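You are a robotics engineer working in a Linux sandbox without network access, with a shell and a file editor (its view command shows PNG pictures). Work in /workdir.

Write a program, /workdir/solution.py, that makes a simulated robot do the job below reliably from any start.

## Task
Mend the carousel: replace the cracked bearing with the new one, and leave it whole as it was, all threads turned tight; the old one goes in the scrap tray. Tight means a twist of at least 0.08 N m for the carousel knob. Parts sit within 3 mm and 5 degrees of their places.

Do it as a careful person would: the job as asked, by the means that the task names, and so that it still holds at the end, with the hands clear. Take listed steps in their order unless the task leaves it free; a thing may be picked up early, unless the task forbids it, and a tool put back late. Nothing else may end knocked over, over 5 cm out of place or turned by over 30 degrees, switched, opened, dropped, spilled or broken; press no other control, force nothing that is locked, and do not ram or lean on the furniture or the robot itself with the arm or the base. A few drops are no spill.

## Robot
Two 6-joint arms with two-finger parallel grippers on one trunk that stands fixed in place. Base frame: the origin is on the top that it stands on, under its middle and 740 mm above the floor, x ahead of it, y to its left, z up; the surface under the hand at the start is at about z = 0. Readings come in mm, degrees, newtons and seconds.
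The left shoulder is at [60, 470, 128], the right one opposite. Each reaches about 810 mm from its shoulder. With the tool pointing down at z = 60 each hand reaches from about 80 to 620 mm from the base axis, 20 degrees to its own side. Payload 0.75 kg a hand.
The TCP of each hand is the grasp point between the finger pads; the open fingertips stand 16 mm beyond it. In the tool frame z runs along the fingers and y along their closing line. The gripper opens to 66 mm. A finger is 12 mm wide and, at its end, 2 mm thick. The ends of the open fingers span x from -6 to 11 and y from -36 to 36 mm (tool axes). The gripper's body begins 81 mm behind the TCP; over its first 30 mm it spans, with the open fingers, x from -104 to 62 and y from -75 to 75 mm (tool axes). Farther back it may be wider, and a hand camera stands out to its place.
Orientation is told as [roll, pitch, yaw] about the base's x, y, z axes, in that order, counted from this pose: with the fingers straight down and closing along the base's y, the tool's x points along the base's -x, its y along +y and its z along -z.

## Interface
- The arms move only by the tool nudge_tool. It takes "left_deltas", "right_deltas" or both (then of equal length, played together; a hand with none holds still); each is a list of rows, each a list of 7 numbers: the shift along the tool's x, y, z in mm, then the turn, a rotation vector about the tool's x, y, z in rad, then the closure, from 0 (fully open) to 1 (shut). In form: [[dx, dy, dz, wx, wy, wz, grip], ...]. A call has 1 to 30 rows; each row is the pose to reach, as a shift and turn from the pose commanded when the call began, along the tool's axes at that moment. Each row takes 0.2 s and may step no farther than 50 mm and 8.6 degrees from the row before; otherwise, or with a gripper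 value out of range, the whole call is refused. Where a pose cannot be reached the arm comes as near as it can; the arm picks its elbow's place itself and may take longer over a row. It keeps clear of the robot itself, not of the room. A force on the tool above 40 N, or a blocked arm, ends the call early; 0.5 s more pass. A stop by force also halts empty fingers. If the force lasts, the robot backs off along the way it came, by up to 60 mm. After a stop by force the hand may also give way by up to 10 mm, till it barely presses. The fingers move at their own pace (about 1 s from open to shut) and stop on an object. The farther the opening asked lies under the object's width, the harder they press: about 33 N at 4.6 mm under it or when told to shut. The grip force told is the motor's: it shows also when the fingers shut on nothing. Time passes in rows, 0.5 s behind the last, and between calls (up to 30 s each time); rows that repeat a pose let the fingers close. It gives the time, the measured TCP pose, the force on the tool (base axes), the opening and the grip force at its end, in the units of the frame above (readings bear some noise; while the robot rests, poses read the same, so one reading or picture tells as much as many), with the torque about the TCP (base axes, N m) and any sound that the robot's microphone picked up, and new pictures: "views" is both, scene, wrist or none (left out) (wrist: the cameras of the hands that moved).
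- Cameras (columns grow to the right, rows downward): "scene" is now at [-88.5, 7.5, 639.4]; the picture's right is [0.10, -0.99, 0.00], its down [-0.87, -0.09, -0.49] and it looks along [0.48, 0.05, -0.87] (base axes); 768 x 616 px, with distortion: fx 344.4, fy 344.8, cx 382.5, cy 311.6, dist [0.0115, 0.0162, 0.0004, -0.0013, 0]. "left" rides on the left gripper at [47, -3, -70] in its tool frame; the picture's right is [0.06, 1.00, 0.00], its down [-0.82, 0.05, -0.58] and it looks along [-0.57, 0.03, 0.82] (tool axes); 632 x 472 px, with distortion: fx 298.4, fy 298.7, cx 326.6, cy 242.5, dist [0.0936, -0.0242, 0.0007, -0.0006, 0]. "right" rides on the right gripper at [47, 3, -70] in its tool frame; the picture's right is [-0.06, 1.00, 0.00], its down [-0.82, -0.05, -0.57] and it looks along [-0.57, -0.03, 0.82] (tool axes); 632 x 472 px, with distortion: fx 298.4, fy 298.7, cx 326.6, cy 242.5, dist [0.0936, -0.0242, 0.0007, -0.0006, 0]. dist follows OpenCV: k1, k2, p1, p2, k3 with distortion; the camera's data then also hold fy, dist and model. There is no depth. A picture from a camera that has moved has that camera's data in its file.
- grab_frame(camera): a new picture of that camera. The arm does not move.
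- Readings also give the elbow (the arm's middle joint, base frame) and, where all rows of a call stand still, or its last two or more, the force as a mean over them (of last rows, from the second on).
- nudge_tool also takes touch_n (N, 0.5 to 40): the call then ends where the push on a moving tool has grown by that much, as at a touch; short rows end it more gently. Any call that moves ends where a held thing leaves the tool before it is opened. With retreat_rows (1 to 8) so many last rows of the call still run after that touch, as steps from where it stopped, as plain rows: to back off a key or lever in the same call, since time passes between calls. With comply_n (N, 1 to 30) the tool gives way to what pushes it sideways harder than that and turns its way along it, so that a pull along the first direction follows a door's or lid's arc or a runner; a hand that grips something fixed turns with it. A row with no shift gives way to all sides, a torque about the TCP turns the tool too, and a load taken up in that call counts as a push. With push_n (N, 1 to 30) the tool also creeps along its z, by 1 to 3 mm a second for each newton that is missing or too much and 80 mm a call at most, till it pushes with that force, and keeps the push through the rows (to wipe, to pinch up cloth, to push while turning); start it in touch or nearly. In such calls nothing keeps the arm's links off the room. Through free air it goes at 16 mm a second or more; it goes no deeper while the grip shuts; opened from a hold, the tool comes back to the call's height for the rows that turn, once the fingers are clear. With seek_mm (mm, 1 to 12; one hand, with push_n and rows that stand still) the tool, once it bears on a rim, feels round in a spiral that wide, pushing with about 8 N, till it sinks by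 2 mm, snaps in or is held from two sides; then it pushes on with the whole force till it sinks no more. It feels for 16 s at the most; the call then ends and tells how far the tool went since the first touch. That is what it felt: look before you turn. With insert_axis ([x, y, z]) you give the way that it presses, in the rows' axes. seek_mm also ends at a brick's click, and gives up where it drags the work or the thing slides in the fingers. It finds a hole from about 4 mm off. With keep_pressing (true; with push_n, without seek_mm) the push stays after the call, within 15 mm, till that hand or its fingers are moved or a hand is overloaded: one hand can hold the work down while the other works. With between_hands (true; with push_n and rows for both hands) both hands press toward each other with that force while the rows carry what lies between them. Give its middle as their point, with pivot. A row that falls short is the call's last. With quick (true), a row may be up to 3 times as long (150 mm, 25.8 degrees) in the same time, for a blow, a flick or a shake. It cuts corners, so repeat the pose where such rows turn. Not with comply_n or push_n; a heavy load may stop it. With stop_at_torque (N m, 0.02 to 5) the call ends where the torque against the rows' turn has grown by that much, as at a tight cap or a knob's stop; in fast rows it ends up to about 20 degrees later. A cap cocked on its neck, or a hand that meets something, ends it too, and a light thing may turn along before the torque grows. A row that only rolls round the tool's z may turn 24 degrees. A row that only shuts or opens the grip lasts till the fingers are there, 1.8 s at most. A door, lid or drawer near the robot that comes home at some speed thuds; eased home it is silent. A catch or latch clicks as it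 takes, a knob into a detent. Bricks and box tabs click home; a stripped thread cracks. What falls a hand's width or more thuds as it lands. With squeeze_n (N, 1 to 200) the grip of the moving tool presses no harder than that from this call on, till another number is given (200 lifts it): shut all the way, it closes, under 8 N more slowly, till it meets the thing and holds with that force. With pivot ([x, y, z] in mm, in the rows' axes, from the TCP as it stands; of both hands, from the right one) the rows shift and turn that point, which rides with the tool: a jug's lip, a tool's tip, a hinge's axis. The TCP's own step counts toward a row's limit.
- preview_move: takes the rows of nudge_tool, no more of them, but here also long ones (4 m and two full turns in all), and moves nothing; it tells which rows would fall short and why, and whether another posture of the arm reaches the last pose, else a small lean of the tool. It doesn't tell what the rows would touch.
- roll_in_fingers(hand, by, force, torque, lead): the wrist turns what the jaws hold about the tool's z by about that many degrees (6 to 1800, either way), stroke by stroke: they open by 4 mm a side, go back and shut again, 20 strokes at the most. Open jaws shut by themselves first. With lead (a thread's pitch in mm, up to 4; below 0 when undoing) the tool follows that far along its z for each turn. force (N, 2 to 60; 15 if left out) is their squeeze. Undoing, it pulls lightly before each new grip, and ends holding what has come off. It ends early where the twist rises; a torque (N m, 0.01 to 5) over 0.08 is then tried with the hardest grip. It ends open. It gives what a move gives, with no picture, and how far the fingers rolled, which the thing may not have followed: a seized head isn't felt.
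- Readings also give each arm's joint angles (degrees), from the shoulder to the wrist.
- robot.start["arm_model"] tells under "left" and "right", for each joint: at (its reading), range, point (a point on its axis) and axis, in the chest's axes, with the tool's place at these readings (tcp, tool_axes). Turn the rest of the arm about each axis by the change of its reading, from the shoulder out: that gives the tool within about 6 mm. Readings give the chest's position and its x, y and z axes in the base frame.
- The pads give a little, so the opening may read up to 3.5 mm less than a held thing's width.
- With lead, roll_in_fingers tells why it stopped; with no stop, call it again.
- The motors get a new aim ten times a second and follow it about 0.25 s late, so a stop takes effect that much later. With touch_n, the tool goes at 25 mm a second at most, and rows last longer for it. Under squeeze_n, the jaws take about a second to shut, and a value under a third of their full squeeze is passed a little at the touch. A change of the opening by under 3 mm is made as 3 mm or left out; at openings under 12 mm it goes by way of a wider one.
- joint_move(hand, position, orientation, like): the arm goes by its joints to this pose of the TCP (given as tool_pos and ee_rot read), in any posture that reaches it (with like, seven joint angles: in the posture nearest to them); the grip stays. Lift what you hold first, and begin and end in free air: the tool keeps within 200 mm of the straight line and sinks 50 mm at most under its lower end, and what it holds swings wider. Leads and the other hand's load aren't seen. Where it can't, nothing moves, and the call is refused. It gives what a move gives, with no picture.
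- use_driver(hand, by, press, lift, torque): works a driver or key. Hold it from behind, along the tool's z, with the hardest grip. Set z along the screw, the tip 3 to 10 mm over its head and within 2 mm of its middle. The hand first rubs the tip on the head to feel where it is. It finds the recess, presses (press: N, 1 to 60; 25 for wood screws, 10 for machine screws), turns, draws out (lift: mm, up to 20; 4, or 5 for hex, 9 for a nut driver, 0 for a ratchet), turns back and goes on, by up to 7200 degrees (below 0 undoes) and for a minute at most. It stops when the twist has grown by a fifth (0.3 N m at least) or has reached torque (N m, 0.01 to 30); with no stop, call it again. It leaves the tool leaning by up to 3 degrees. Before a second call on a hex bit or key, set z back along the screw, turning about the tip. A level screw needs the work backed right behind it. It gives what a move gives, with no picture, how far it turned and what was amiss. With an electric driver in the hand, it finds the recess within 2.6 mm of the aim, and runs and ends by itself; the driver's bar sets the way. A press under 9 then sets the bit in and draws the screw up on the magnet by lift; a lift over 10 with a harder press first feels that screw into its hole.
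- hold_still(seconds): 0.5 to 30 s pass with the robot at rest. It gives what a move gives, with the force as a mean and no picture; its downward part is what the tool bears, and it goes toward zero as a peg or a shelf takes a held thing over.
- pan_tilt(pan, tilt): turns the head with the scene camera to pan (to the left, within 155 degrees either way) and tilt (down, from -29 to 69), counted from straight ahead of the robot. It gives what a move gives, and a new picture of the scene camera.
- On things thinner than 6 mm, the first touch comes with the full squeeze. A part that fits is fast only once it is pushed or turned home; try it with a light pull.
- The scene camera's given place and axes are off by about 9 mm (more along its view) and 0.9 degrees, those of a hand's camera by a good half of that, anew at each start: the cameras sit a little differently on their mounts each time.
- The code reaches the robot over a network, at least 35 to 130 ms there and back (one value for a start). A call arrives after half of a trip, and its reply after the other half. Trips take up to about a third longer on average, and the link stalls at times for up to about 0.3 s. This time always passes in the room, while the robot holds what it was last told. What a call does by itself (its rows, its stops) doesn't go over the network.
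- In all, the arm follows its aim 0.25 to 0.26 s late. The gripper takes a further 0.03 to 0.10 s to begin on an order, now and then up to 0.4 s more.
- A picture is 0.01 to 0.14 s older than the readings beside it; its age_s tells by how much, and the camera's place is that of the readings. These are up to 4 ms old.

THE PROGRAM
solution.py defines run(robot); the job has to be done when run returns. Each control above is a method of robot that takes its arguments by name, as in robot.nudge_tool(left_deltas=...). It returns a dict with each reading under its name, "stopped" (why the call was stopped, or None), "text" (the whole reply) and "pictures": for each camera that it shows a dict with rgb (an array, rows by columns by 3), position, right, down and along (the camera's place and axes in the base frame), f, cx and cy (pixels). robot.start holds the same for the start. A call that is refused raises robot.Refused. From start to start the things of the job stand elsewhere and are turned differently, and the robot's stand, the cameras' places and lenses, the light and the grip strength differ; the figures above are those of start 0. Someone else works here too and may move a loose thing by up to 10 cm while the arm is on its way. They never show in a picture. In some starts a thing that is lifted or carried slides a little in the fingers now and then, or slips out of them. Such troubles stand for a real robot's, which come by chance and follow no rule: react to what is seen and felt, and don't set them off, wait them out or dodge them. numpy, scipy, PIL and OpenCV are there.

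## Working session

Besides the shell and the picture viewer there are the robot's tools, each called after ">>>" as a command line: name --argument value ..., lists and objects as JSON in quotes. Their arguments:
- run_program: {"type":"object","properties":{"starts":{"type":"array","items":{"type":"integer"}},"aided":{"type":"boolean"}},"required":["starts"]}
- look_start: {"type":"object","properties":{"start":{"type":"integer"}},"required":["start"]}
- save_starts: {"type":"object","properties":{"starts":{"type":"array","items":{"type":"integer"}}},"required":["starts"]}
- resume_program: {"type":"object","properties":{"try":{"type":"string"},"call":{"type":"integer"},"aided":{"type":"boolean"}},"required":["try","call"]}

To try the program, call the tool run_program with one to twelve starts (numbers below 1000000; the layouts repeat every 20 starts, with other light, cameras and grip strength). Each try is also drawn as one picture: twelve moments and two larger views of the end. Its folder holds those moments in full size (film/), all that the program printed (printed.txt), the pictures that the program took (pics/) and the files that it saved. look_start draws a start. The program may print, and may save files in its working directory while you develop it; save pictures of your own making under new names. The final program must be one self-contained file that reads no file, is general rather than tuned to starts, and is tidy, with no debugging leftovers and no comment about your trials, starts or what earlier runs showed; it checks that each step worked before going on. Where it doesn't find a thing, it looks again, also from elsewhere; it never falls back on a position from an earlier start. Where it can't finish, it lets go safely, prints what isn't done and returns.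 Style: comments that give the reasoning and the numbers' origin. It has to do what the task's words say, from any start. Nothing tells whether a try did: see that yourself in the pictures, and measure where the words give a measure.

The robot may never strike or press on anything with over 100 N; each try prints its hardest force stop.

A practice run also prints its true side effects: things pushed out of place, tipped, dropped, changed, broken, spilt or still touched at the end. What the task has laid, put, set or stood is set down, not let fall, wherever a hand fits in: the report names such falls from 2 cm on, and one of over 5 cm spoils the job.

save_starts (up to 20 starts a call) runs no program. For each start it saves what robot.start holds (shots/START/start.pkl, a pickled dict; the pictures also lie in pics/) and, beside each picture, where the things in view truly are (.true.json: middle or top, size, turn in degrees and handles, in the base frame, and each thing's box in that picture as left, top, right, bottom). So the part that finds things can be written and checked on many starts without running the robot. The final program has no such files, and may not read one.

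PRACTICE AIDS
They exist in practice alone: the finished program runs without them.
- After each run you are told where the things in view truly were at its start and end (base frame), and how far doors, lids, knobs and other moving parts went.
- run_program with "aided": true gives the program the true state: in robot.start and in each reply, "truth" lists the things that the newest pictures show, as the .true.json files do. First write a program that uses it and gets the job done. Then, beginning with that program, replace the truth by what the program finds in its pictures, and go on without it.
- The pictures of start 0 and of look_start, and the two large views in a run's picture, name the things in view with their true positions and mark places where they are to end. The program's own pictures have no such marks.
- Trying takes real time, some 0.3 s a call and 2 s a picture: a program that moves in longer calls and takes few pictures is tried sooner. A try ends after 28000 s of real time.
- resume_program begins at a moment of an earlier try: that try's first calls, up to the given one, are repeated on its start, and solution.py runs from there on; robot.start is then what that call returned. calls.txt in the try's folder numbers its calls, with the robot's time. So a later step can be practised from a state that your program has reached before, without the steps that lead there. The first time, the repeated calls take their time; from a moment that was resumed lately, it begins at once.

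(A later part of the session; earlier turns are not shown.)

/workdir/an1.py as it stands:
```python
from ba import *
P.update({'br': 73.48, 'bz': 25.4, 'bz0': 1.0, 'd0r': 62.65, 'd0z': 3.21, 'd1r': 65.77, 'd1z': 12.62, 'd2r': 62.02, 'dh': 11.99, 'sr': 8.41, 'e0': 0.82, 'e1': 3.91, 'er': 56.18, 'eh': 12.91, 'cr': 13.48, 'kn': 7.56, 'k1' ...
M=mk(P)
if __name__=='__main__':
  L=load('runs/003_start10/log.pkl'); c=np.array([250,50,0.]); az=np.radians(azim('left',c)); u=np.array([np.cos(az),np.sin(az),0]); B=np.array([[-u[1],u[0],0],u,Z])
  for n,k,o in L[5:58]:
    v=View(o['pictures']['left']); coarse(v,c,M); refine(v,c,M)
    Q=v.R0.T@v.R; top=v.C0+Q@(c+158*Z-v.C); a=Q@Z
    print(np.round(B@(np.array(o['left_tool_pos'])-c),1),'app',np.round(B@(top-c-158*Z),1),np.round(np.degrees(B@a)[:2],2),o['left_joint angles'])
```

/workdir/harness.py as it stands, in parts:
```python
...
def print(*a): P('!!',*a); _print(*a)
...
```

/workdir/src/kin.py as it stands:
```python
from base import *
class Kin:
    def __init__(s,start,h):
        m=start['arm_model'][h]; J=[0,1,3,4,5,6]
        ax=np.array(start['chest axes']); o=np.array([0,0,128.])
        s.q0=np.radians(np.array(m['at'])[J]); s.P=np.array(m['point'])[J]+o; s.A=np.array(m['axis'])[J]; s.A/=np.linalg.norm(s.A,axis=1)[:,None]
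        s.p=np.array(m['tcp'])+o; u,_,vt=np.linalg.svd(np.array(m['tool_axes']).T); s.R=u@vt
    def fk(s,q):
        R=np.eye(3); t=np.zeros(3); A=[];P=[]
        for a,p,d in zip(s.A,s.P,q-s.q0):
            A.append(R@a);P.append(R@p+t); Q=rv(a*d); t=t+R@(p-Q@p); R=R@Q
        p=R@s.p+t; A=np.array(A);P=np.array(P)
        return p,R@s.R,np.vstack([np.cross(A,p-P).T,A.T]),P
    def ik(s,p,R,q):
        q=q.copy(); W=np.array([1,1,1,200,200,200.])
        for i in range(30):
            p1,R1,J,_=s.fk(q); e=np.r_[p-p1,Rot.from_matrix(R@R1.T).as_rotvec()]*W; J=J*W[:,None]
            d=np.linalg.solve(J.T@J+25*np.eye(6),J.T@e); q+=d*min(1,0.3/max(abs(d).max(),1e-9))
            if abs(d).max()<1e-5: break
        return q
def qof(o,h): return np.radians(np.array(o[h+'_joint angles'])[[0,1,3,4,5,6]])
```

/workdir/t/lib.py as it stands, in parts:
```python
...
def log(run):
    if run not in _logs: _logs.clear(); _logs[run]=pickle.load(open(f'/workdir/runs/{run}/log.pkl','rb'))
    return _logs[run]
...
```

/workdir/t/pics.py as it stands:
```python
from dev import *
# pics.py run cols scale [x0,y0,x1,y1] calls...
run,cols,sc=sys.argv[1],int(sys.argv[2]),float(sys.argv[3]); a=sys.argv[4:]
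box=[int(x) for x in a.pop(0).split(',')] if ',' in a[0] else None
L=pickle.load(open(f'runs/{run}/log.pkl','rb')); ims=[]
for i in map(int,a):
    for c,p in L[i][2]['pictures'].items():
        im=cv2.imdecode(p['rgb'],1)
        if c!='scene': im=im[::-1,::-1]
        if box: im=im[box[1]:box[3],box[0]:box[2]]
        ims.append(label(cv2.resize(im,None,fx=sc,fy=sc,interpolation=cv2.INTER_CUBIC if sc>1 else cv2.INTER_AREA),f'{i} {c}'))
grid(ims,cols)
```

```bash
cd /workdir; cat > t/fs.py <<'E'
from lib import *
for run,n in (('029_start52',714),('029_start53',391),('029_start49',755)):
    L=log(run)
    for k in (n-2,n-1,n):
        nm,kw,o=L[k]; h='left' if 'left_deltas' in kw else 'right'
        print(run,k,nm,len(kw.get(h+'_deltas',[])),o[h+'_joint angles'],o[h+'_tool_pos'],[l for l in o['text'].split('\n') if 'reach' in l])
print(np.array(L[0][2]['arm_model']['left']['range']))
E
./py t/fs.py; awk '$1>=470 && $1<=760' runs/029_start49/dev.txt | grep -v -E "      go|settle" | cut -c1-190 | head -75
```

```text
029_start52 712 nudge_tool 1 [33.2, -18.7, 0.0, 112.6, 5.7, 76.9, -0.9] [293.7, 294.0, 214.8] []
029_start52 713 nudge_tool 15 [39.4, 28.6, 0.0, 58.0, -4.6, 125.4, -18.9] [369.7, 232.8, 211.8] ['left hand out of reach, approached as far as the arm can: row 13 (row 13: joint 5 at its end (1 is at the shoulder); short by 4.0 mm and 2.0 degrees)']
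029_start52 714 nudge_tool 2 [39.6, 28.7, 0.0, 57.9, -5.0, 125.4, -19.1] [369.6, 232.0, 211.4] ['left hand out of reach, approached as far as the arm can: row 1 (row 1: joint 5 at its end (1 is at the shoulder); short by 12.0 mm and 2.0 degrees)']
029_start53 389 nudge_tool 1 [49.4, 1.8, 0.0, 91.7, 1.7, 77.4, 2.2] [315.8, -162.3, 210.4] []
029_start53 390 nudge_tool 15 [39.9, 36.7, 0.0, 44.6, 22.3, 125.5, 21.2] [351.8, -145.9, 211.8] ['right hand out of reach, approached as far as the arm can: row 12 (row 12: joint 5 at its end (1 is at the shoulder); short by 9.0 mm and 2.0 degrees)']
029_start53 391 nudge_tool 7 [39.8, 36.7, 0.0, 44.6, 22.6, 125.4, 21.7] [352.2, -145.5, 212.1] ['right hand out of reach, approached as far as the arm can: row 2 (row 2: joint 5 at its end (1 is at the shoulder); short by 3.0 mm and 1.0 degrees)']
029_start49 753 nudge_tool 1 [101.5, 1.2, 0.0, 144.1, 0.2, 70.7, 2.9] [35.8, 353.4, 18.6] []
029_start49 754 nudge_tool 4 [101.6, -0.5, 0.0, 143.4, -0.1, 72.8, 2.8] [36.2, 351.1, 27.1] ["left hand out of reach, approached as far as the arm can: row 2 (row 2: the arm would meet the robot's body; short by 4.0 mm and 0.0 degrees)"]
029_start49 755 nudge_tool 3 [101.8, -2.9, 0.0, 142.1, -0.3, 74.7, 3.3] [34.7, 343.9, 37.7] ["left hand out of reach, approached as far as the arm can: row 2 (row 2: the arm would meet the robot's body; short by 5.0 mm and 0.0 degrees)"]
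[[-175.  175.]
 [-104.   70.]
 [   0.    0.]
 [   2.  178.]
 [-175.  175.]
 [-105.  126.]
 [-175.  175.]]
470    [snd] heard: thud
470 !! injected slip ring dish near [296.37 100.42 184.93]
472 !! Trouble: the held thing left the tool (injected).
472 == clear_hands t=797
477 == back_on_spindle ring dish t=805
479   sight l carousel q=0.38 [296.3  112.38  -3.87] d [-5.62 10.33 -3.85] lean [ 0.27 -0.98] [([301.0, 102.0, 79.0], -90.0, 0, 479)]
479   height ring dish False -3.9 q=0.38 [([180.0, 142.0, 28.0], -98.0, 13, 479)]
480   sight l carousel q=0.86 [301.72 102.58   1.06] d [-0.21  0.54  1.09] lean [ 0.08 -0.21] [([301.0, 102.0, 79.0], -90.0, 0, 480)]
482 == look_for ring dish t=816
483   places ring dish [[175.0, 135.0, 0.0]] [([180.0, 142.0, 28.0], -98.0, 13, 483)]
483   room l 11.2 [ 71.   3. 109.  -0.  68.  -0.] tilt 0
486   recog l ring dish q=0.52 s=0.48 col=0.8 [192.58 141.16  15.3 ] at [175. 135.   0.] lean 3 [([180.0, 142.0, 28.0], -98.0, 13, 486)]
489   places ring dish [[175.0, 135.0, 0.0]] [([180.0, 142.0, 28.0], -98.0, 13, 489)]
490   places ring dish [[180.0, 135.0, 0.0]] [([180.0, 142.0, 28.0], -98.0, 13, 490)]
492   places ring dish [] [([180.0, 142.0, 28.0], -98.0, 13, 492)]
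494   places ring dish [] [([180.0, 142.0, 28.0], -98.0, 13, 494)]
496   places ring dish [] [([180.0, 142.0, 28.0], -98.0, 13, 496)]
499   places ring dish [] [([180.0, 142.0, 28.0], -98.0, 13, 499)]
501   places ring dish [[185.0, 145.0, 0.0]] [([180.0, 142.0, 28.0], -98.0, 13, 501)]
503   places ring dish [[155.0, 150.0, 0.0]] [([180.0, 142.0, 28.0], -98.0, 13, 503)]
503   room l 12.0 [ 73. -26. 147.  -0.  29.  -0.] tilt 30
507   recog l ring dish q=0.89 s=0.86 col=1.0 [181.93 141.95  27.89] at [155. 150.   0.] lean 13 [([180.0, 142.0, 28.0], -98.0, 13, 507)]
510 == put_on ring dish t=887
510   room l 12.0 [ 69.  -2. 135.  -0.  22.  -0.] tilt 25
510 == fetch ring dish t=887
510   room l 12.0 [70. 22. 99. -0. 79. -0.] tilt 20
510 == pick_up ring dish t=887
513   sight l ring dish q=0.91 [184.46 140.05  13.39] d [-0.66 -0.61  0.1 ] lean [-12.13   4.98] [([180.0, 142.0, 28.0], -98.0, 13, 513)]
516   sight l ring dish q=0.87 [185.05 140.12  14.31] d [0.58 0.07 0.91] lean [-12.04   4.74] [([180.0, 142.0, 28.0], -98.0, 13, 516)]
518   sight l ring dish q=0.89 [185.23 140.12  14.22] d [ 0.19 -0.01 -0.09] lean [-11.81   5.06] [([180.0, 142.0, 28.0], -98.0, 13, 518)]
520 !! Trouble: the fingers did not shut on the ring dish.
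520 == clear_hands t=903
530 == put_on ring dish t=919
530   room l 12.0 [ 69.  -2. 135.  -0.  22.  -0.] tilt 25
530 == fetch ring dish t=919
530   room l 12.0 [70. 22. 99. -0. 79. -0.] tilt 20
530 == pick_up ring dish t=919
533   sight l ring dish q=0.93 [184.37 140.17  13.45] d [-0.87  0.05 -0.76] lean [-12.02   4.73] [([180.0, 141.0, 28.0], -98.0, 13, 533)]
536   sight l ring dish q=0.87 [185.12 139.85  14.18] d [ 0.76 -0.32  0.72] lean [-12.14   4.91] [([180.0, 141.0, 28.0], -98.0, 13, 536)]
538   sight l ring dish q=0.89 [185.27 139.85  14.19] d [0.15 0.   0.01] lean [-12.29   5.42] [([180.0, 141.0, 28.0], -98.0, 13, 538)]
543   hold ring dish w 25.3 q [0.2  0.59 0.59 0.93] in [-19.46   0.    -2.74] d [-2.58  0.48 -2.26] -7.8 at [182.79 138.02  31.14] [([179.0, 143.0, 45.0], -94.0, 18, 543)]
543 == set_down t=940
543   spot ring dish [130. 190.   0.]
543   room l 12.0 [ 76.  24. 105.   0.  86.   0.] tilt 35
547   hold ring dish w 25.3 q [0.91 0.91] in [-22.04   0.48  -5.  ] d [ 0.17 -0.28  0.06] -0.3 at [128.17 189.29  36.69] [([126.0, 191.0, 51.0], -99.0, 3, 547)]
554   lower -0.0 rel [ 1.6   1.   -0.03] at [131.6  191.    -0.03] aim [130. 190.  -6.] F [-0.9  0.4 14.2]
559   recog l ring dish q=0.86 s=0.84 col=1.5 [130.54 192.5   15.62] at [131.11 191.43   0.  ] lean 0 [([129.0, 193.0, 15.0], -99.0, 0, 559)]
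559   room l 12.0 [ 75. -12. 149.   1.  18.  -2.] tilt 25
562   sight l carousel q=0.89 [301.71 103.03   0.65] d [-0.    0.45 -0.41] lean [ 0.08 -0.24] [([301.0, 102.0, 79.0], -90.0, 0, 562)]
564   sight l carousel q=0.86 [301.75 101.96   0.16] d [ 0.04 -1.07 -0.49] lean [ 0.02 -0.04] [([301.0, 102.0, 79.0], -90.0, 0, 564)]
564 == pick_up ring dish t=970
567   sight l ring dish q=0.97 [129.83 192.94  -0.58] d [-0.8   0.37 -1.2 ] lean [ 0.08 -0.12] [([129.0, 193.0, 15.0], -99.0, 0, 567)]
570   sight l ring dish q=0.06 [107.1  202.82  -4.58] d [-22.73   9.88  -4.  ] lean [-1.01 -0.74] [([78.0, 224.0, 15.0], -99.0, 0, 570)]
570 !! Trouble: the ring dish is not where it was.
570 == clear_hands t=980
579 == back_on_spindle ring dish t=994
581   sight l carousel q=0.45 [295.18 114.    -3.01] d [-6.57 12.04 -3.17] lean [ 0.24 -0.77] [([301.0, 102.0, 79.0], -90.0, 0, 581)]
581   height ring dish False -3.2 q=0.45 [([78.0, 224.0, 15.0], -99.0, 0, 581)]
582   sight l carousel q=0.89 [301.73 102.73   0.64] d [-0.02  0.77  0.48] lean [ 0.03 -0.26] [([301.0, 102.0, 79.0], -90.0, 0, 582)]
584 == look_for ring dish t=1004
585   places ring dish [[75.0, 220.0, 0.0]] [([78.0, 224.0, 15.0], -99.0, 0, 585)]
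585   room l 12.0 [ 87. -18. 124.  -0.  74.  -0.] tilt 0
588   recog l ring dish q=0.96 s=0.95 col=0.6 [ 79.38 223.93  14.82] at [ 75. 220.   0.] lean 0 [([78.0, 224.0, 15.0], -99.0, 0, 588)]
591 == put_on ring dish t=1022
591   room l 12.0 [ 90. -19. 156. -17.  20.  28.] tilt 25
593   sight l carousel q=0.87 [301.85 102.7    0.74] d [ 0.12 -0.02  0.1 ] lean [ 0.04 -0.23] [([301.0, 102.0, 79.0], -90.0, 0, 593)]
595   sight l carousel q=0.86 [301.88 102.21   0.21] d [ 0.03 -0.5  -0.53] lean [ 0.01 -0.07] [([301.0, 102.0, 79.0], -90.0, 0, 595)]
595 == pick_up ring dish t=1030
598   sight l ring dish q=0.95 [ 79.04 223.9   -0.67] d [-0.43  0.02 -0.49] lean [ 0.06 -0.09] [([78.0, 224.0, 15.0], -99.0, 0, 598)]
601   sight l ring dish q=0.85 [ 80.08 223.88  -0.34] d [ 1.04 -0.01  0.33] lean [-0.05 -0.13] [([78.0, 224.0, 15.0], -99.0, 0, 601)]
603   sight l ring dish q=0.83 [ 80.17 223.89  -0.02] d [0.09 0.   0.31] lean [-0.11 -0.22] [([78.0, 224.0, 15.0], -99.0, 0, 603)]
608   hold ring dish w 25.1 q [0.86 0.85] in [-0.49 -0.   -0.24] d [-0.13  0.08  0.12] -0.4 at [ 79.92 225.33  18.33] [([78.0, 225.0, 33.0], -99.0, 0, 608)]
612   hold ring dish w 25.1 q [0.86 0.87] in [-0.62  0.08 -0.12] d [ 0.   -0.    0.01] 0.0 at [302.29 101.54 171.76] [([301.0, 102.0, 186.0], -79.0, 0, 612)]
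639   lower 48.4 rel [ 1.44 -0.23 48.43] at [303.33 101.93  48.64] aim [301.89 102.15  46.21] F [-3.4  4.6  9.2]
643   sight l carousel q=0.85 [302.39 102.51   0.6 ] d [0.51 0.31 0.38] lean [ 0.04 -0.22] [([301.0, 102.0, 79.0], -90.0, 0, 643)]
```

```bash
cd /workdir; awk '$1>=735 && $1<=1200' runs/029_start49/dev.txt | grep -v -E "      go|settle|sight|roll|== pick_up|== set_down|lower|== fetch" | cut -c1-200 | head -90
```

```text
741   height earring disc True 112.0 q=0.85 [([301.0, 102.0, 124.0], -90.0, 0, 741)]
741 == put_on walnut collar t=1224
741   room l 0.0 [  55.  -37.  166.   27.   62. -124.] tilt 25
741   room l 12.0 [100.   1. 144.   2.  70.   2.] tilt 35
755 !! Trouble: the left arm fell short of a pose.
755 == clear_hands t=1248
757 == put_back t=1249
758   spot walnut collar [300. 280.   0.]
758   room l 12.0 [ 38.  -1. 163.  -0. -32.  -0.] tilt 50
762   hold walnut collar w 26.2 q [0.19 0.21 0.21 0.18 0.15 0.24 0.25 0.29 0.25 0.24 0.29] in [-0.01  0.   -5.71] d [0. 0. 0.] 0.0 at [296.12 278.5   35.41] [([297.0, 276.0, 39.0], 87.0, 44, 762)]
773   recog l walnut collar q=0.82 s=0.82 col=1.5 [306.75 271.79   6.02] at [301.  277.3   0. ] lean 1 [([304.0, 272.0, 6.0], 96.0, 0, 773)]
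778 == put_on walnut collar t=1287
778   room l 12.0 [ 39.  -4. 144.  -2.  15.   3.] tilt 25
799   hold walnut collar w 26.2 q [0.7  0.71] in [-0.16 -0.   -0.75] d [-0.46  0.01  0.01] 1.3 at [307.32 274.24  20.95] [([305.0, 275.0, 27.0], 96.0, 0, 799)]
803   hold walnut collar w 26.2 q [0.75 0.75] in [-0.63  0.01 -0.73] d [ 0.05 -0.   -0.06] 0.2 at [302.43 102.36 171.35] [([301.0, 104.0, 178.0], 78.0, 1, 803)]
826   height walnut collar True 136.2 q=0.72 [([301.0, 102.0, 142.0], 78.0, 0, 826)]
826 == put_on carousel knob t=1358
826   room l 12.0 [ 15.  -6. 141.  -0.  45.  -1.] tilt 0
845   hold carousel knob w 25.6 q [0.86 0.9 ] in [-1.14 -0.   -1.55] d [ 0.12  0.14 -0.16] -0.2 at [290.7  411.03  19.51] [([289.0, 412.0, 31.0], 34.0, 0, 845)]
845   plan ('carousel knob', True) 11
847    [snd] heard: thud, thud
847 !! injected slip carousel knob near [324.52 346.34 194.33]
849 !! Trouble: the held thing left the tool (injected).
849 == clear_hands t=1391
854 == back_on_spindle carousel knob t=1397
856   height carousel knob False 156.8 q=0.06 [([309.0, 450.0, 13.0], -73.0, 180, 856)]
859 == look_for carousel knob t=1409
860   places carousel knob [[310.0, 450.0, 0.0]] [([309.0, 450.0, 13.0], -73.0, 180, 860)]
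860   room l 12.0 [  5. -12. 134.  -0.  58.  -0.] tilt 0
863   recog l carousel knob q=0.86 s=0.74 col=1.2 [310.73 448.52  12.9 ] at [310. 450.   0.] lean 178 [([309.0, 450.0, 13.0], -73.0, 180, 863)]
866 == put_on carousel knob t=1421
866   room l 12.0 [  5.  -8. 137.  -0.  52.  -0.] tilt 0
866   room l 12.0 [ -2.  20. 115.   9.  79.  11.] tilt 35
881   hold carousel knob w 25.6 q [0.66 0.74] in [ 12.59   0.   -24.65] d [ 0.07  0.1  -0.6 ] 0.2 at [312.03 446.06  44.55] [([310.0, 447.0, 31.0], -73.0, 180, 881)]
881   spot carousel knob [150. 190.   0.]
881   room l 12.0 [ 72.  -3. 162.   0. -29.  -0.] tilt 50
886   hold carousel knob w 25.5 q [0.64 0.66] in [ 12.67   0.1  -25.25] d [ 0.15 -0.3   0.02] 0.9 at [149.37 190.12  50.08] [([151.0, 178.0, 49.0], -163.0, 95, 886)]
897   recog l carousel knob q=0.92 s=0.90 col=1.6 [155.34 166.07  12.6 ] at [155.86 174.68   0.  ] lean 91 [([150.0, 175.0, 14.0], -163.0, 90, 897)]
897   room l 12.0 [ 73.   7. 121.  -0.  52.   0.] tilt 0
897   room l 12.0 [ 73.  -5. 158.   4. -18.  -3.] tilt 45
916   hold carousel knob w 25.9 q [0.83 0.83] in [-10.47   0.    -0.04] d [-0.05  0.12  0.43] -0.0 at [156.95 153.57  31.96] [([148.0, 173.0, 32.0], -162.0, 90, 916)]
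916   spot carousel knob [150. 190.   0.]
916   room l 12.0 [ 78.  24. 106.  -8.  85. -11.] tilt 35
921   hold carousel knob w 25.9 q [0.81 0.81] in [-10.52   0.12   0.4 ] d [-0.07 -0.02  0.09] 0.1 at [152.71 187.01  37.66] [([151.0, 192.0, 58.0], 156.0, 169, 921)]
936   recog l carousel knob q=0.86 s=0.71 col=1.5 [151.52 190.01  13.07] at [149.94 192.43   0.  ] lean 178 [([150.0, 190.0, 13.0], 155.0, 180, 936)]
936   room l 12.0 [ 72.  -1. 128.  -0.  53. -20.] tilt 0
936   room l 12.0 [ 72.  -7. 162.  -0. -20.  -0.] tilt 45
951   hold carousel knob w 25.9 q [0.89 0.89] in [ -8.45   0.   -22.53] d [-0.18  0.03 -0.29] -0.6 at [151.37 189.62  45.98] [([149.0, 190.0, 33.0], 155.0, 179, 951)]
951   spot carousel knob [150. 190.   0.]
951   room l 12.0 [ 77.  23. 109.  -8.  83. -11.] tilt 35
955   hold carousel knob w 25.9 q [0.9  0.94] in [ -8.64   0.03 -22.82] d [ 0.02 -0.15  0.03] -0.4 at [149.05 189.62  49.65] [([148.0, 203.0, 48.0], 169.0, 100, 955)]
967   recog l carousel knob q=0.89 s=0.73 col=1.2 [150.3  202.    13.96] at [151.44 203.65   0.  ] lean 90 [([148.0, 202.0, 14.0], 177.0, 90, 967)]
967   room l 12.0 [ 72.   1. 129.  -0.  50. -20.] tilt 0
967   room l 12.0 [ 62. -10. 149.  33.  22. -59.] tilt 25
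985   hold carousel knob w 25.6 q [0.89 0.91] in [-9.27  0.   -2.54] d [-0.08 -0.05 -0.13] 0.4 at [148.11 186.24  34.57] [([147.0, 200.0, 34.0], 177.0, 90, 985)]
985   spot carousel knob [150. 190.   0.]
985   room l 12.0 [ 78.  24. 106.  -8.  85. -11.] tilt 35
989   hold carousel knob w 25.6 q [0.92 0.92] in [-9.35 -0.05 -2.66] d [0.06 0.01 0.02] 0.4 at [153.1  189.41  39.74] [([151.0, 196.0, 51.0], -152.0, 30, 989)]
1000   recog l carousel knob q=0.23 s=0.11 col=4.2 [139.6  207.98  13.77] at [151.14 196.51   0.  ] lean 63 [([137.0, 243.0, 13.0], 172.0, 180, 1000)]
1000 !! Trouble: the carousel knob is not where it was set down.
1000 == clear_hands t=1639
1009 == back_on_spindle carousel knob t=1655
1011   height carousel knob False 156.7 q=0.19 [([137.0, 243.0, 13.0], 172.0, 180, 1011)]
1014 == look_for carousel knob t=1666
1015   places carousel knob [[135.0, 240.0, 0.0]] [([137.0, 243.0, 13.0], 172.0, 180, 1015)]
1015   room l 12.0 [ 72. -14. 136.  -0.  58.  -0.] tilt 0
1018   recog l carousel knob q=0.90 s=0.75 col=1.8 [139.26 243.11  12.75] at [135. 240.   0.] lean 179 [([137.0, 243.0, 13.0], 172.0, 180, 1018)]
1021 == put_on carousel knob t=1685
1021   room l 12.0 [ 71. -10. 139.  -0.  51. -22.] tilt 0
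1021   room l 12.0 [ 71.  19. 117.  -0.  80.  -0.] tilt 35
1039   hold carousel knob w 25.9 q [0.78 0.82] in [ 13.46   0.   -23.73] d [-0.31 -0.25 -0.14] 0.6 at [132.29 239.35  42.26] [([131.0, 240.0, 30.0], 170.0, 179, 1039)]
1039   spot carousel knob [150. 190.   0.]
1039   room l 12.0 [ 72.  -3. 162.  -0. -29.   0.] tilt 50
1043   hold carousel knob w 25.9 q [0.66 0.69] in [ 13.15  -0.25 -23.87] d [ 0.03 -0.02 -0.01] 0.0 at [150.63 187.84  48.75] [([152.0, 177.0, 48.0], -165.0, 94, 1043)]
1055   recog l carousel knob q=0.92 s=0.91 col=1.8 [154.75 168.97  12.87] at [152.73 175.18   0.  ] lean 91 [([149.0, 177.0, 14.0], -163.0, 90, 1055)]
1055   room l 12.0 [ 72.   6. 122.  -0.  52.   0.] tilt 0
1055   room l 12.0 [ 74.  -5. 159.   7. -18.  -4.] tilt 45
1071   hold carousel knob w 25.9 q [0.89 0.94] in [-9.45  0.    0.92] d [-0.12  0.02  0.03] 0.0 at [156.02 157.86  31.38] [([148.0, 178.0, 32.0], -164.0, 90, 1071)]
1071   spot carousel knob [150. 190.   0.]
1071   room l 12.0 [ 78.  24. 105.  -8.  85. -11.] tilt 35
1075   hold carousel knob w 25.9 q [0.91 0.9 ] in [-9.57  0.02  0.96] d [ 0.06 -0.08 -0.09] 0.1 at [149.72 191.32  34.83] [([148.0, 195.0, 55.0], 151.0, 170, 1075)]
1090   recog l carousel knob q=0.85 s=0.76 col=1.5 [148.98 190.64  12.3 ] at [149.27 192.19   0.  ] lean 179 [([147.0, 190.0, 13.0], 150.0, 180, 1090)]
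1090   room l 12.0 [ 72.  -1. 128.  -0.  53. -20.] tilt 0
1090   room l 12.0 [ 72.  -7. 162.  -0. -20.  -0.] tilt 45
1109   hold carousel knob w 25.9 q [0.88 0.74] in [-10.44  -0.   -22.23] d [0.16 0.08 0.04] -0.8 at [148.36 190.02  45.66] [([146.0, 190.0, 33.0], 149.0, 179, 1109)]
1109   spot carousel knob [150. 190.   0.]
1109   room l 12.0 [ 77.  22. 109.  -8.  83. -11.] tilt 35
1113   hold carousel knob w 25.9 q [0.94 0.96] in [-10.28   0.08 -22.19] d [ 0.03 -0.19  0.09] -0.4 at [149.18 190.94  51.26] [([148.0, 204.0, 49.0], 166.0, 100, 1113)]
1124   recog l carousel knob q=0.91 s=0.80 col=1.3 [142.22 199.82  13.74] at [149.36 202.29   0.  ] lean 90 [([140.0, 200.0, 14.0], 180.0, 90, 1124)]
1124   room l 12.0 [ 74.   1. 129.  -0.  50. -18.] tilt 0
```

```bash
cd /workdir; awk '$1>=690 && $1<=900' runs/029_start48/dev.txt | grep -v -E "      go|settle|sight|roll|== pick_up|== set_down|== fetch" | cut -c1-200 | head -50; echo; awk '$1>=137 && $1<=166' runs/029_start47/dev.txt | grep -E "places|recog|room" | cut -c1-170; awk '$1>=678 && $1<=700' runs/029_start51/dev.txt | grep -E "knob" | cut -c1-170
```

```text
701   hold carousel knob w 25.7 q [0.8  0.83] in [ 22.35   0.   -10.68] d [-0.1   0.12 -0.39] 0.7 at [141.05  70.39  26.09] [([152.0, 66.0, 31.0], 159.0, 65, 701)]
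701   spot carousel knob [290. 220.   0.]
701   room l 12.0 [ 47.   1. 154.   0. -24.  -0.] tilt 50
705   hold carousel knob w 25.7 q [0.9  0.92] in [ 22.26   0.12 -11.07] d [ 0.03 -0.11 -0.22] 0.5 at [294.09 219.82  38.68] [([300.0, 215.0, 49.0], 141.0, 39, 705)]
712   lower -1.0 rel [ 2.59 -2.67 -1.01] at [292.59 217.33  -1.01] aim [290. 220.  -6.] F [-1.2  2.   8.9]
717   recog l carousel knob q=0.83 s=0.78 col=1.9 [294.86 193.72  13.3 ] at [298.18 211.2    0.  ] lean 91 [([296.0, 195.0, 14.0], -139.0, 90, 717)]
717   room l 12.0 [ 50.  10. 117.   0.  53.   2.] tilt 0
717   room l 11.9 [ 50.  14. 113.   0.  53.   1.] tilt 0
734   hold carousel knob w 25.7 q [0.74 0.76] in [ 18.73   0.   -13.3 ] d [-0.27  0.06 -0.4 ] 0.0 at [285.12 203.69  31.12] [([294.0, 195.0, 30.0], -138.0, 91, 734)]
734   spot carousel knob [290. 220.   0.]
734   room l 12.0 [ 47.   2. 154.   0. -26.  -0.] tilt 50
738   hold carousel knob w 25.7 q [0.86 0.9 ] in [ 18.46   0.06 -13.7 ] d [-0.04 -0.   -0.07] 0.5 at [291.69 219.92  39.06] [([298.0, 215.0, 49.0], -156.0, 39, 738)]
745   lower -0.5 rel [ 3.73 -0.33 -0.49] at [293.73 219.67  -0.49] aim [290. 220.  -4.] F [-2.9  3.   8.4]
750   recog l carousel knob q=0.50 s=0.47 col=2.0 [313.27 197.17  17.38] at [299.36 213.49   0.  ] lean 62 [([329.0, 181.0, 13.0], -112.0, 180, 750)]
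750 !! Trouble: the carousel knob is not where it was set down.
750 == clear_hands t=1221
759 == back_on_spindle carousel knob t=1236
761   height carousel knob False 158.8 q=0.29 [([329.0, 181.0, 13.0], -112.0, 180, 761)]
764 == look_for carousel knob t=1248
765   places carousel knob [[325.0, 180.0, 0.0]] [([329.0, 181.0, 13.0], -112.0, 180, 765)]
765   room l 12.0 [ 48.  13. 104.   0.  64.  -0.] tilt 0
768   recog l carousel knob q=0.79 s=0.64 col=1.7 [328.62 179.57  11.55] at [325. 180.   0.] lean 178 [([329.0, 181.0, 13.0], -112.0, 180, 768)]
771 == put_on carousel knob t=1264
771   room l 12.0 [ 47.  16. 105.   0.  59.   0.] tilt 0
771   room l 12.0 [ 47.   7. 142.  -0. -14.  -0.] tilt 45
788   hold carousel knob w 25.7 q [0.82 0.89] in [ -7.79  -0.   -23.13] d [-0.32 -0.08  0.16] -0.2 at [328.26 179.94  44.  ] [([329.0, 181.0, 31.0], -112.0, 180, 788)]
788   spot carousel knob [290. 220.   0.]
788   room l 0.3 [47. 30. 95. -0. 90. -0.] tilt 35
792   hold carousel knob w 25.7 q [0.9  0.92] in [ -8.11  -0.08 -22.96] d [-0.03  0.04  0.09] -0.3 at [290.46 220.71  51.24] [([282.0, 231.0, 48.0], -133.0, 100, 792)]
798   lower 0.7 rel [0.3  0.83 0.7 ] at [290.3  220.83   0.7 ] aim [290. 220.  -4.] F [-0.2  1.6 11.5]
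803   recog l carousel knob q=0.84 s=0.70 col=1.7 [281.42 227.84  14.56] at [281.65 230.17   0.  ] lean 91 [([282.0, 228.0, 14.0], -138.0, 90, 803)]
803   room l 12.0 [ 48.   8. 119.  -0.  53.   0.] tilt 0
803   room l 12.0 [ 48.  -4. 156.   0. -17.  -0.] tilt 45
818   hold carousel knob w 25.7 q [0.79 0.85] in [-8.85  0.    0.59] d [-0.13  0.14 -0.39] 0.2 at [288.54 216.8   33.06] [([281.0, 227.0, 33.0], -138.0, 90, 818)]
818   spot carousel knob [290. 220.   0.]
818   room l 6.1 [47. 32. 92.  0. 92. -0.] tilt 35
822   hold carousel knob w 25.7 q [0.79 0.76] in [-8.98  0.14  0.2 ] d [ 0.   -0.17  0.17] -0.0 at [291.   218.8   36.55] [([290.0, 221.0, 49.0], -171.0, 10, 822)]
828   lower 0.4 rel [-0.5  -0.08  0.36] at [289.5  219.92   0.36] aim [290. 220.  -4.] F [-0.6  0.5 10.9]
833   recog l carousel knob q=0.87 s=0.78 col=1.7 [289.22 221.49  12.1 ] at [287.84 221.71   0.  ] lean 4 [([290.0, 221.0, 13.0], -172.0, 0, 833)]
833   room l 12.0 [ 47.  10. 121.  -0.  50.  -0.] tilt 0
854   hold carousel knob w 25.7 q [0.87 0.88] in [ 0.38 -0.    0.37] d [ 0.02  0.09 -0.28] -0.3 at [289.87 221.35  18.67] [([290.0, 221.0, 31.0], -171.0, 1, 854)]
854   plan ('carousel knob', True) 6
855    [snd] heard: thud
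855 !! injected slip carousel knob near [290.72 220.67 194.84]
857 !! Trouble: the held thing left the tool (injected).
857 == clear_hands t=1405
862 == back_on_spindle carousel knob t=1413
864   height carousel knob False 152.0 q=0.24 [([431.0, 334.0, 13.0], -179.0, 62, 864)]
867 == look_for carousel knob t=1425
868   places carousel knob [[430.0, 330.0, 0.0]] [([431.0, 334.0, 13.0], -179.0, 62, 868)]

151   places carousel knob [] [([644.0, 400.0, 13.0], 103.0, 62, 151)]
152   places carousel knob [] [([644.0, 400.0, 13.0], 103.0, 62, 152)]
153   places carousel knob [] [([644.0, 400.0, 13.0], 103.0, 62, 153)]
155   places carousel knob [] [([644.0, 400.0, 13.0], 103.0, 62, 155)]
157   places carousel knob [] [([644.0, 400.0, 13.0], 103.0, 62, 157)]
159   places carousel knob [] [([644.0, 400.0, 13.0], 103.0, 62, 159)]
162   places carousel knob [] [([644.0, 400.0, 13.0], 103.0, 62, 162)]
164   places carousel knob [] [([644.0, 400.0, 13.0], 103.0, 62, 164)]
166   places carousel knob [] [([644.0, 400.0, 13.0], 103.0, 62, 166)]
681   sight l carousel knob q=0.79 [271.73 371.4   -2.1 ] d [ 0.51  0.63 -0.07] lean [0. 0.] [([270.0, 369.0, 13.0], 34.0, 0, 681)]
684   sight l carousel knob q=0.19 [268.03 374.07  -2.35] d [-3.7   2.67 -0.24] lean [0.   0.01] [([345.0, 420.0, 13.0], 32.0, 0, 684)]
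684 !! Trouble: the carousel knob is not where it was.
693 == back_on_spindle carousel knob t=1100
695   height carousel knob False 152.0 q=0.18 [([345.0, 420.0, 13.0], 32.0, 0, 695)]
698 == look_for carousel knob t=1112
699   places carousel knob [[345.0, 420.0, 0.0]] [([345.0, 420.0, 13.0], 32.0, 0, 699)]
```

```bash
cd /workdir; grep -E " roll |stop\]" runs/029_start50/dev.txt | tail -22 | cut -c1-175; python t/pics.py 029_start47 2 1.0 151 152 159 162 >/dev/null 2>&1; ls -la v/a.png
```

```text
776   roll -150 False w 49.6 [250.73  50.65 170.46] twist -0.03 F [-0.2 -0.7  0.6] [([248.0, 52.0, 167.0], -48.0, 0, 776)]
787   roll 150 False w 25.8 [245.84  53.07 172.47] twist 0.08 F [-3.5  2.3  0.5] [([244.0, 52.0, 166.0], 13.0, 0, 787)]
789   roll -150 False w 50.0 [249.37  52.99 172.54] twist -0.06 F [-0.3  0.7 -0.1] [([244.0, 52.0, 166.0], 12.0, 0, 789)]
798   roll 150 False w 25.8 [247.79  51.63 171.97] twist 0.07 F [ 1.2 -3.2  1.9] [([244.0, 52.0, 166.0], 73.0, 0, 798)]
800   roll -150 False w 49.6 [247.39  51.31 172.1 ] twist -0.03 F [ 0.8 -0.8  0.9] [([244.0, 52.0, 166.0], 73.0, 0, 800)]
805   roll 150 False w 25.8 [247.99  51.53 171.48] twist 0.1 F [-0.3 -1.2 -0.4] [([244.0, 52.0, 165.0], 134.0, 0, 805)]
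807   roll -150 False w 50.0 [247.49  51.5  171.92] twist -0.06 F [-0.8  0.7 -0.5] [([244.0, 52.0, 165.0], 134.0, 0, 807)]
813   roll 150 False w 25.8 [247.49  51.91 169.38] twist 0.07 F [-0.5 -1.9  0. ] [([244.0, 52.0, 164.0], -165.0, 0, 813)]
815   roll -150 False w 49.6 [247.09  51.88 169.71] twist -0.02 F [-1.   2.1 -1.3] [([244.0, 52.0, 164.0], -165.0, 0, 815)]
824   roll 150 False w 25.8 [248.01  51.67 168.96] twist 0.07 F [-1.2 -1.9  0.7] [([244.0, 52.0, 163.0], -104.0, 0, 824)]
826   roll -150 False w 50.0 [247.13  51.05 169.19] twist -0.03 F [-0.1 -1.6  0.4] [([244.0, 52.0, 163.0], -104.0, 0, 826)]
833   roll 150 False w 24.5 [247.41  51.81 166.06] twist 0.08 F [-0.7  0.7  0.3] [([244.0, 52.0, 162.0], -44.0, 0, 833)]
835   roll -150 False w 49.6 [247.98  52.91 166.32] twist -0.05 F [-0.2  2.3 -1.6] [([244.0, 52.0, 162.0], -44.0, 0, 835)]
843    [stop] stopped in row 8 (left hand): the torque grew by the amount asked; the commanded pose is now the measured one
843   roll 150 True w 24.8 [247.6   51.88 166.47] twist -0.16 F [ 0.5 -1.6  1.4] [([244.0, 52.0, 162.0], -111.0, 0, 843)]
844   roll -75 False w 24.8 [247.6   51.98 166.17] twist 0.15 F [ 0.8 -0.8  1.5] [([244.0, 52.0, 162.0], -111.0, 0, 844)]
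845   roll -74 False w 24.5 [247.7   51.98 165.97] twist 0.18 F [ 0.  -2.3 -0.2] [([244.0, 52.0, 162.0], -112.0, 0, 845)]
846   roll -72 False w 24.5 [247.9   51.99 165.97] twist 0.16 F [ 0.5 -2.8 -0.5] [([244.0, 52.0, 162.0], -113.0, 0, 846)]
847   roll -71 False w 24.5 [247.9   51.99 165.87] twist 0.2 F [ 0.5 -0.5 -0.2] [([244.0, 52.0, 162.0], -114.0, 0, 847)]
848   roll -69 False w 24.5 [247.9   51.99 165.86] twist 0.46 F [ 0.3 -1.4  1. ] [([244.0, 52.0, 162.0], -115.0, 0, 848)]
849   roll -68 False w 24.5 [248.3   51.89 165.96] twist 0.43 F [ 0.7 -1.9  0.7] [([244.0, 52.0, 162.0], -115.0, 0, 849)]
850   roll -66 False w 24.5 [248.4   51.89 165.96] twist 0.53 F [-0.4 -0.8 -0.2] [([244.0, 52.0, 162.0], -115.0, 0, 850)]
-rw-r--r-- 1 agent agent 1802997 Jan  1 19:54 v/a.png
```

View /workdir/v/a.png

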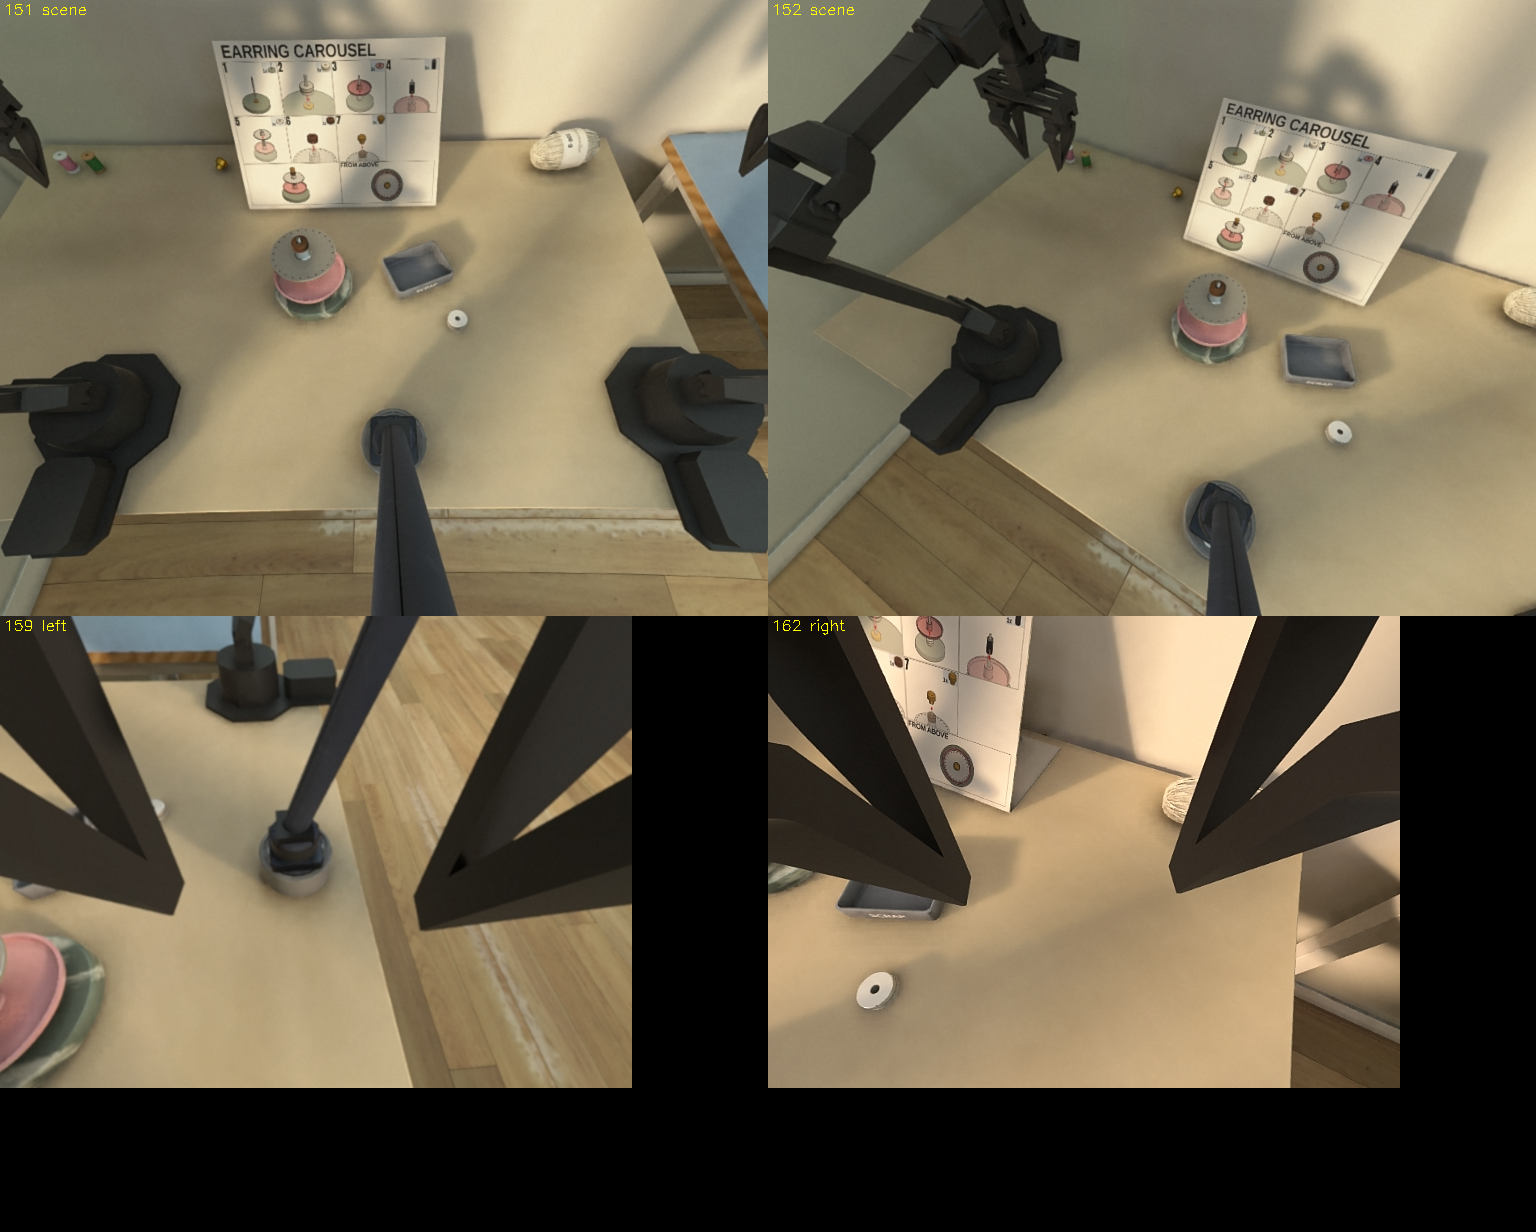

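```bash
cd /workdir; cat > t/tw.py <<'E'
from lib import *
for run in sys.argv[1:]:
    L=log(run); ls=[l for l in open(f'runs/{run}/dev.txt') if 'torque grew' in l]
    if not ls: continue
    n=int(ls[-1].split()[0]); print(run)
    for k in range(n-1,n+14):
        nm,kw,o=L[k]; T={t['name']:t for t in o.get('truth',[])}; h='left' if 'left_deltas' in kw else 'right'
        if o[h+'_gripper_width']>40 and k>n: break
        print('  ',k,o[h+'_joint angles'][6],o[h+'_ft_torque'],o[h+'_ft_force'],o[h+'_gripper_width'],o[h+'_grasp_force'],[(x[:6],T[x]['yaw']) for x in ('carousel knob','walnut collar','earring disc','marble carousel base') if x in T])
E
./py t/tw.py 029_start50 028_start39 028_start28 029_start54
```

```text
029_start50
   842 154.3 [-0.09, -0.07, 0.06] [-0.8, 0.3, -3.6] 24.5 18.6 [('carous', -44.0), ('walnut', -57.0), ('earrin', -86.0), ('marble', -95.0)]
   843 81.0 [-0.02, -0.03, -0.16] [0.5, -1.6, 1.4] 24.8 18.9 [('carous', -111.0), ('walnut', -57.0), ('earrin', -86.0), ('marble', -95.0)]
   844 80.7 [-0.05, 0.01, 0.15] [0.8, -0.8, 1.5] 24.8 18.9 [('carous', -111.0), ('walnut', -57.0), ('earrin', -86.0), ('marble', -95.0)]
   845 79.2 [-0.16, 0.03, 0.17] [0.0, -2.3, -0.2] 24.5 18.8 [('carous', -112.0), ('walnut', -57.0), ('earrin', -86.0), ('marble', -95.0)]
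   846 77.7 [-0.13, 0.06, 0.16] [0.5, -2.8, -0.5] 24.5 18.3 [('carous', -113.0), ('walnut', -57.0), ('earrin', -86.0), ('marble', -95.0)]
   847 76.3 [-0.13, 0.0, 0.19] [0.5, -0.5, -0.2] 24.5 18.6 [('carous', -114.0), ('walnut', -57.0), ('earrin', -86.0), ('marble', -95.0)]
   848 75.4 [-0.04, -0.03, 0.46] [0.3, -1.4, 1.0] 24.5 18.6 [('carous', -115.0), ('walnut', -57.0), ('earrin', -86.0), ('marble', -95.0)]
   849 73.9 [0.02, 0.02, 0.43] [0.7, -1.9, 0.7] 24.5 18.1 [('carous', -115.0), ('walnut', -57.0), ('earrin', -86.0), ('marble', -95.0)]
   850 72.5 [-0.01, -0.03, 0.53] [-0.4, -0.8, -0.2] 24.5 18.3 [('carous', -115.0), ('walnut', -57.0), ('earrin', -86.0), ('marble', -95.0)]
   851 72.6 [0.03, -0.03, -0.02] [0.8, -1.6, -6.1] 24.5 18.0 [('carous', -115.0), ('walnut', -57.0), ('earrin', -86.0), ('marble', -95.0)]
028_start39
   769 150.4 [0.05, 0.06, -0.01] [1.8, -1.8, 0.0] 26.0 18.7 [('carous', -156.0), ('walnut', -89.0), ('earrin', -87.0), ('marble', -87.0)]
   770 94.2 [-0.07, -0.04, -0.22] [0.5, 0.9, -1.0] 26.0 19.2 [('carous', 148.0), ('walnut', -89.0), ('earrin', -87.0), ('marble', -87.0)]
   771 94.1 [-0.03, -0.06, 0.16] [0.1, 0.3, -1.8] 26.0 19.0 [('carous', 148.0), ('walnut', -89.0), ('earrin', -87.0), ('marble', -87.0)]
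   772 92.5 [-0.08, -0.1, 0.21] [-0.5, 0.3, -1.2] 26.0 18.8 [('carous', 147.0), ('walnut', -89.0), ('earrin', -87.0), ('marble', -87.0)]
   773 91.0 [-0.03, 0.0, 0.19] [0.4, -1.1, 2.1] 26.0 19.0 [('carous', 145.0), ('walnut', -89.0), ('earrin', -87.0), ('marble', -87.0)]
   774 89.4 [-0.07, -0.11, 0.19] [-1.5, 0.1, -1.5] 26.0 19.4 [('carous', 144.0), ('walnut', -89.0), ('earrin', -87.0), ('marble', -87.0)]
   775 87.8 [-0.12, -0.12, 0.19] [-1.3, 1.9, -3.9] 26.0 19.2 [('carous', 142.0), ('walnut', -89.0), ('earrin', -87.0), ('marble', -87.0)]
   776 86.7 [0.0, 0.03, 0.2] [0.1, -1.5, 0.6] 26.0 19.1 [('carous', 141.0), ('walnut', -89.0), ('earrin', -87.0), ('marble', -87.0)]
   777 85.2 [-0.03, -0.04, 0.27] [-0.6, 0.9, -1.7] 26.0 19.2 [('carous', 141.0), ('walnut', -89.0), ('earrin', -87.0), ('marble', -87.0)]
   778 83.7 [0.04, -0.07, 0.31] [-0.2, 0.5, -2.9] 26.0 19.2 [('carous', 141.0), ('walnut', -89.0), ('earrin', -87.0), ('marble', -87.0)]
   779 83.7 [0.04, -0.02, -0.09] [1.5, -3.6, -7.2] 26.0 19.4 [('carous', 141.0), ('walnut', -89.0), ('earrin', -87.0), ('marble', -87.0)]
028_start28
   761 149.3 [-0.07, -0.15, 0.02] [1.5, -2.0, -3.5] 25.9 18.5 [('carous', -152.0), ('walnut', -85.0), ('earrin', -84.0), ('marble', -89.0)]
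   762 33.3 [0.1, 0.0, -0.17] [0.1, -0.8, 2.8] 25.9 19.1 [('carous', 96.0), ('walnut', -85.0), ('earrin', -84.0), ('marble', -89.0)]
   763 33.2 [-0.11, -0.07, 0.12] [-0.6, 0.2, -3.9] 25.9 19.5 [('carous', 96.0), ('walnut', -85.0), ('earrin', -84.0), ('marble', -89.0)]
   764 31.7 [-0.04, -0.03, 0.2] [-1.7, 0.8, -0.8] 25.9 19.4 [('carous', 94.0), ('walnut', -85.0), ('earrin', -84.0), ('marble', -89.0)]
   765 30.2 [-0.07, -0.06, 0.19] [-1.0, 2.1, -1.8] 25.9 18.9 [('carous', 93.0), ('walnut', -85.0), ('earrin', -84.0), ('marble', -89.0)]
   766 28.7 [-0.1, -0.02, 0.18] [-1.1, 2.8, -3.9] 25.9 19.4 [('carous', 92.0), ('walnut', -85.0), ('earrin', -84.0), ('marble', -89.0)]
   767 28.7 [-0.07, -0.07, 0.02] [2.0, -5.0, -9.8] 25.9 19.0 [('carous', 93.0), ('walnut', -85.0), ('earrin', -84.0), ('marble', -89.0)]
029_start54
   865 149.9 [0.03, 0.01, -0.02] [0.0, -1.1, -0.7] 26.0 21.1 [('carous', -158.0), ('walnut', -104.0), ('earrin', -92.0), ('marble', -91.0)]
   866 -102.9 [-0.01, -0.03, -0.23] [-0.9, 0.1, 0.4] 26.0 21.1 [('carous', -50.0), ('walnut', -104.0), ('earrin', -92.0), ('marble', -91.0)]
   867 -103.0 [-0.1, -0.06, 0.1] [-0.8, 1.5, -4.5] 26.0 21.7 [('carous', -50.0), ('walnut', -104.0), ('earrin', -92.0), ('marble', -91.0)]
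   868 -104.3 [-0.17, -0.09, 0.23] [-1.1, 1.4, -3.6] 26.0 21.7 [('carous', -51.0), ('walnut', -104.0), ('earrin', -92.0), ('marble', -91.0)]
   869 -105.8 [-0.2, -0.11, 0.24] [-1.2, 0.9, -3.7] 26.0 21.0 [('carous', -53.0), ('walnut', -104.0), ('earrin', -92.0), ('marble', -91.0)]
   870 -107.3 [-0.01, -0.06, 0.21] [-0.4, 1.1, -0.8] 26.0 21.2 [('carous', -54.0), ('walnut', -104.0), ('earrin', -92.0), ('marble', -91.0)]
   871 -107.1 [-0.2, -0.1, -0.02] [-1.1, 1.9, -12.3] 26.0 21.6 [('carous', -54.0), ('walnut', -104.0), ('earrin', -92.0), ('marble', -91.0)]
```

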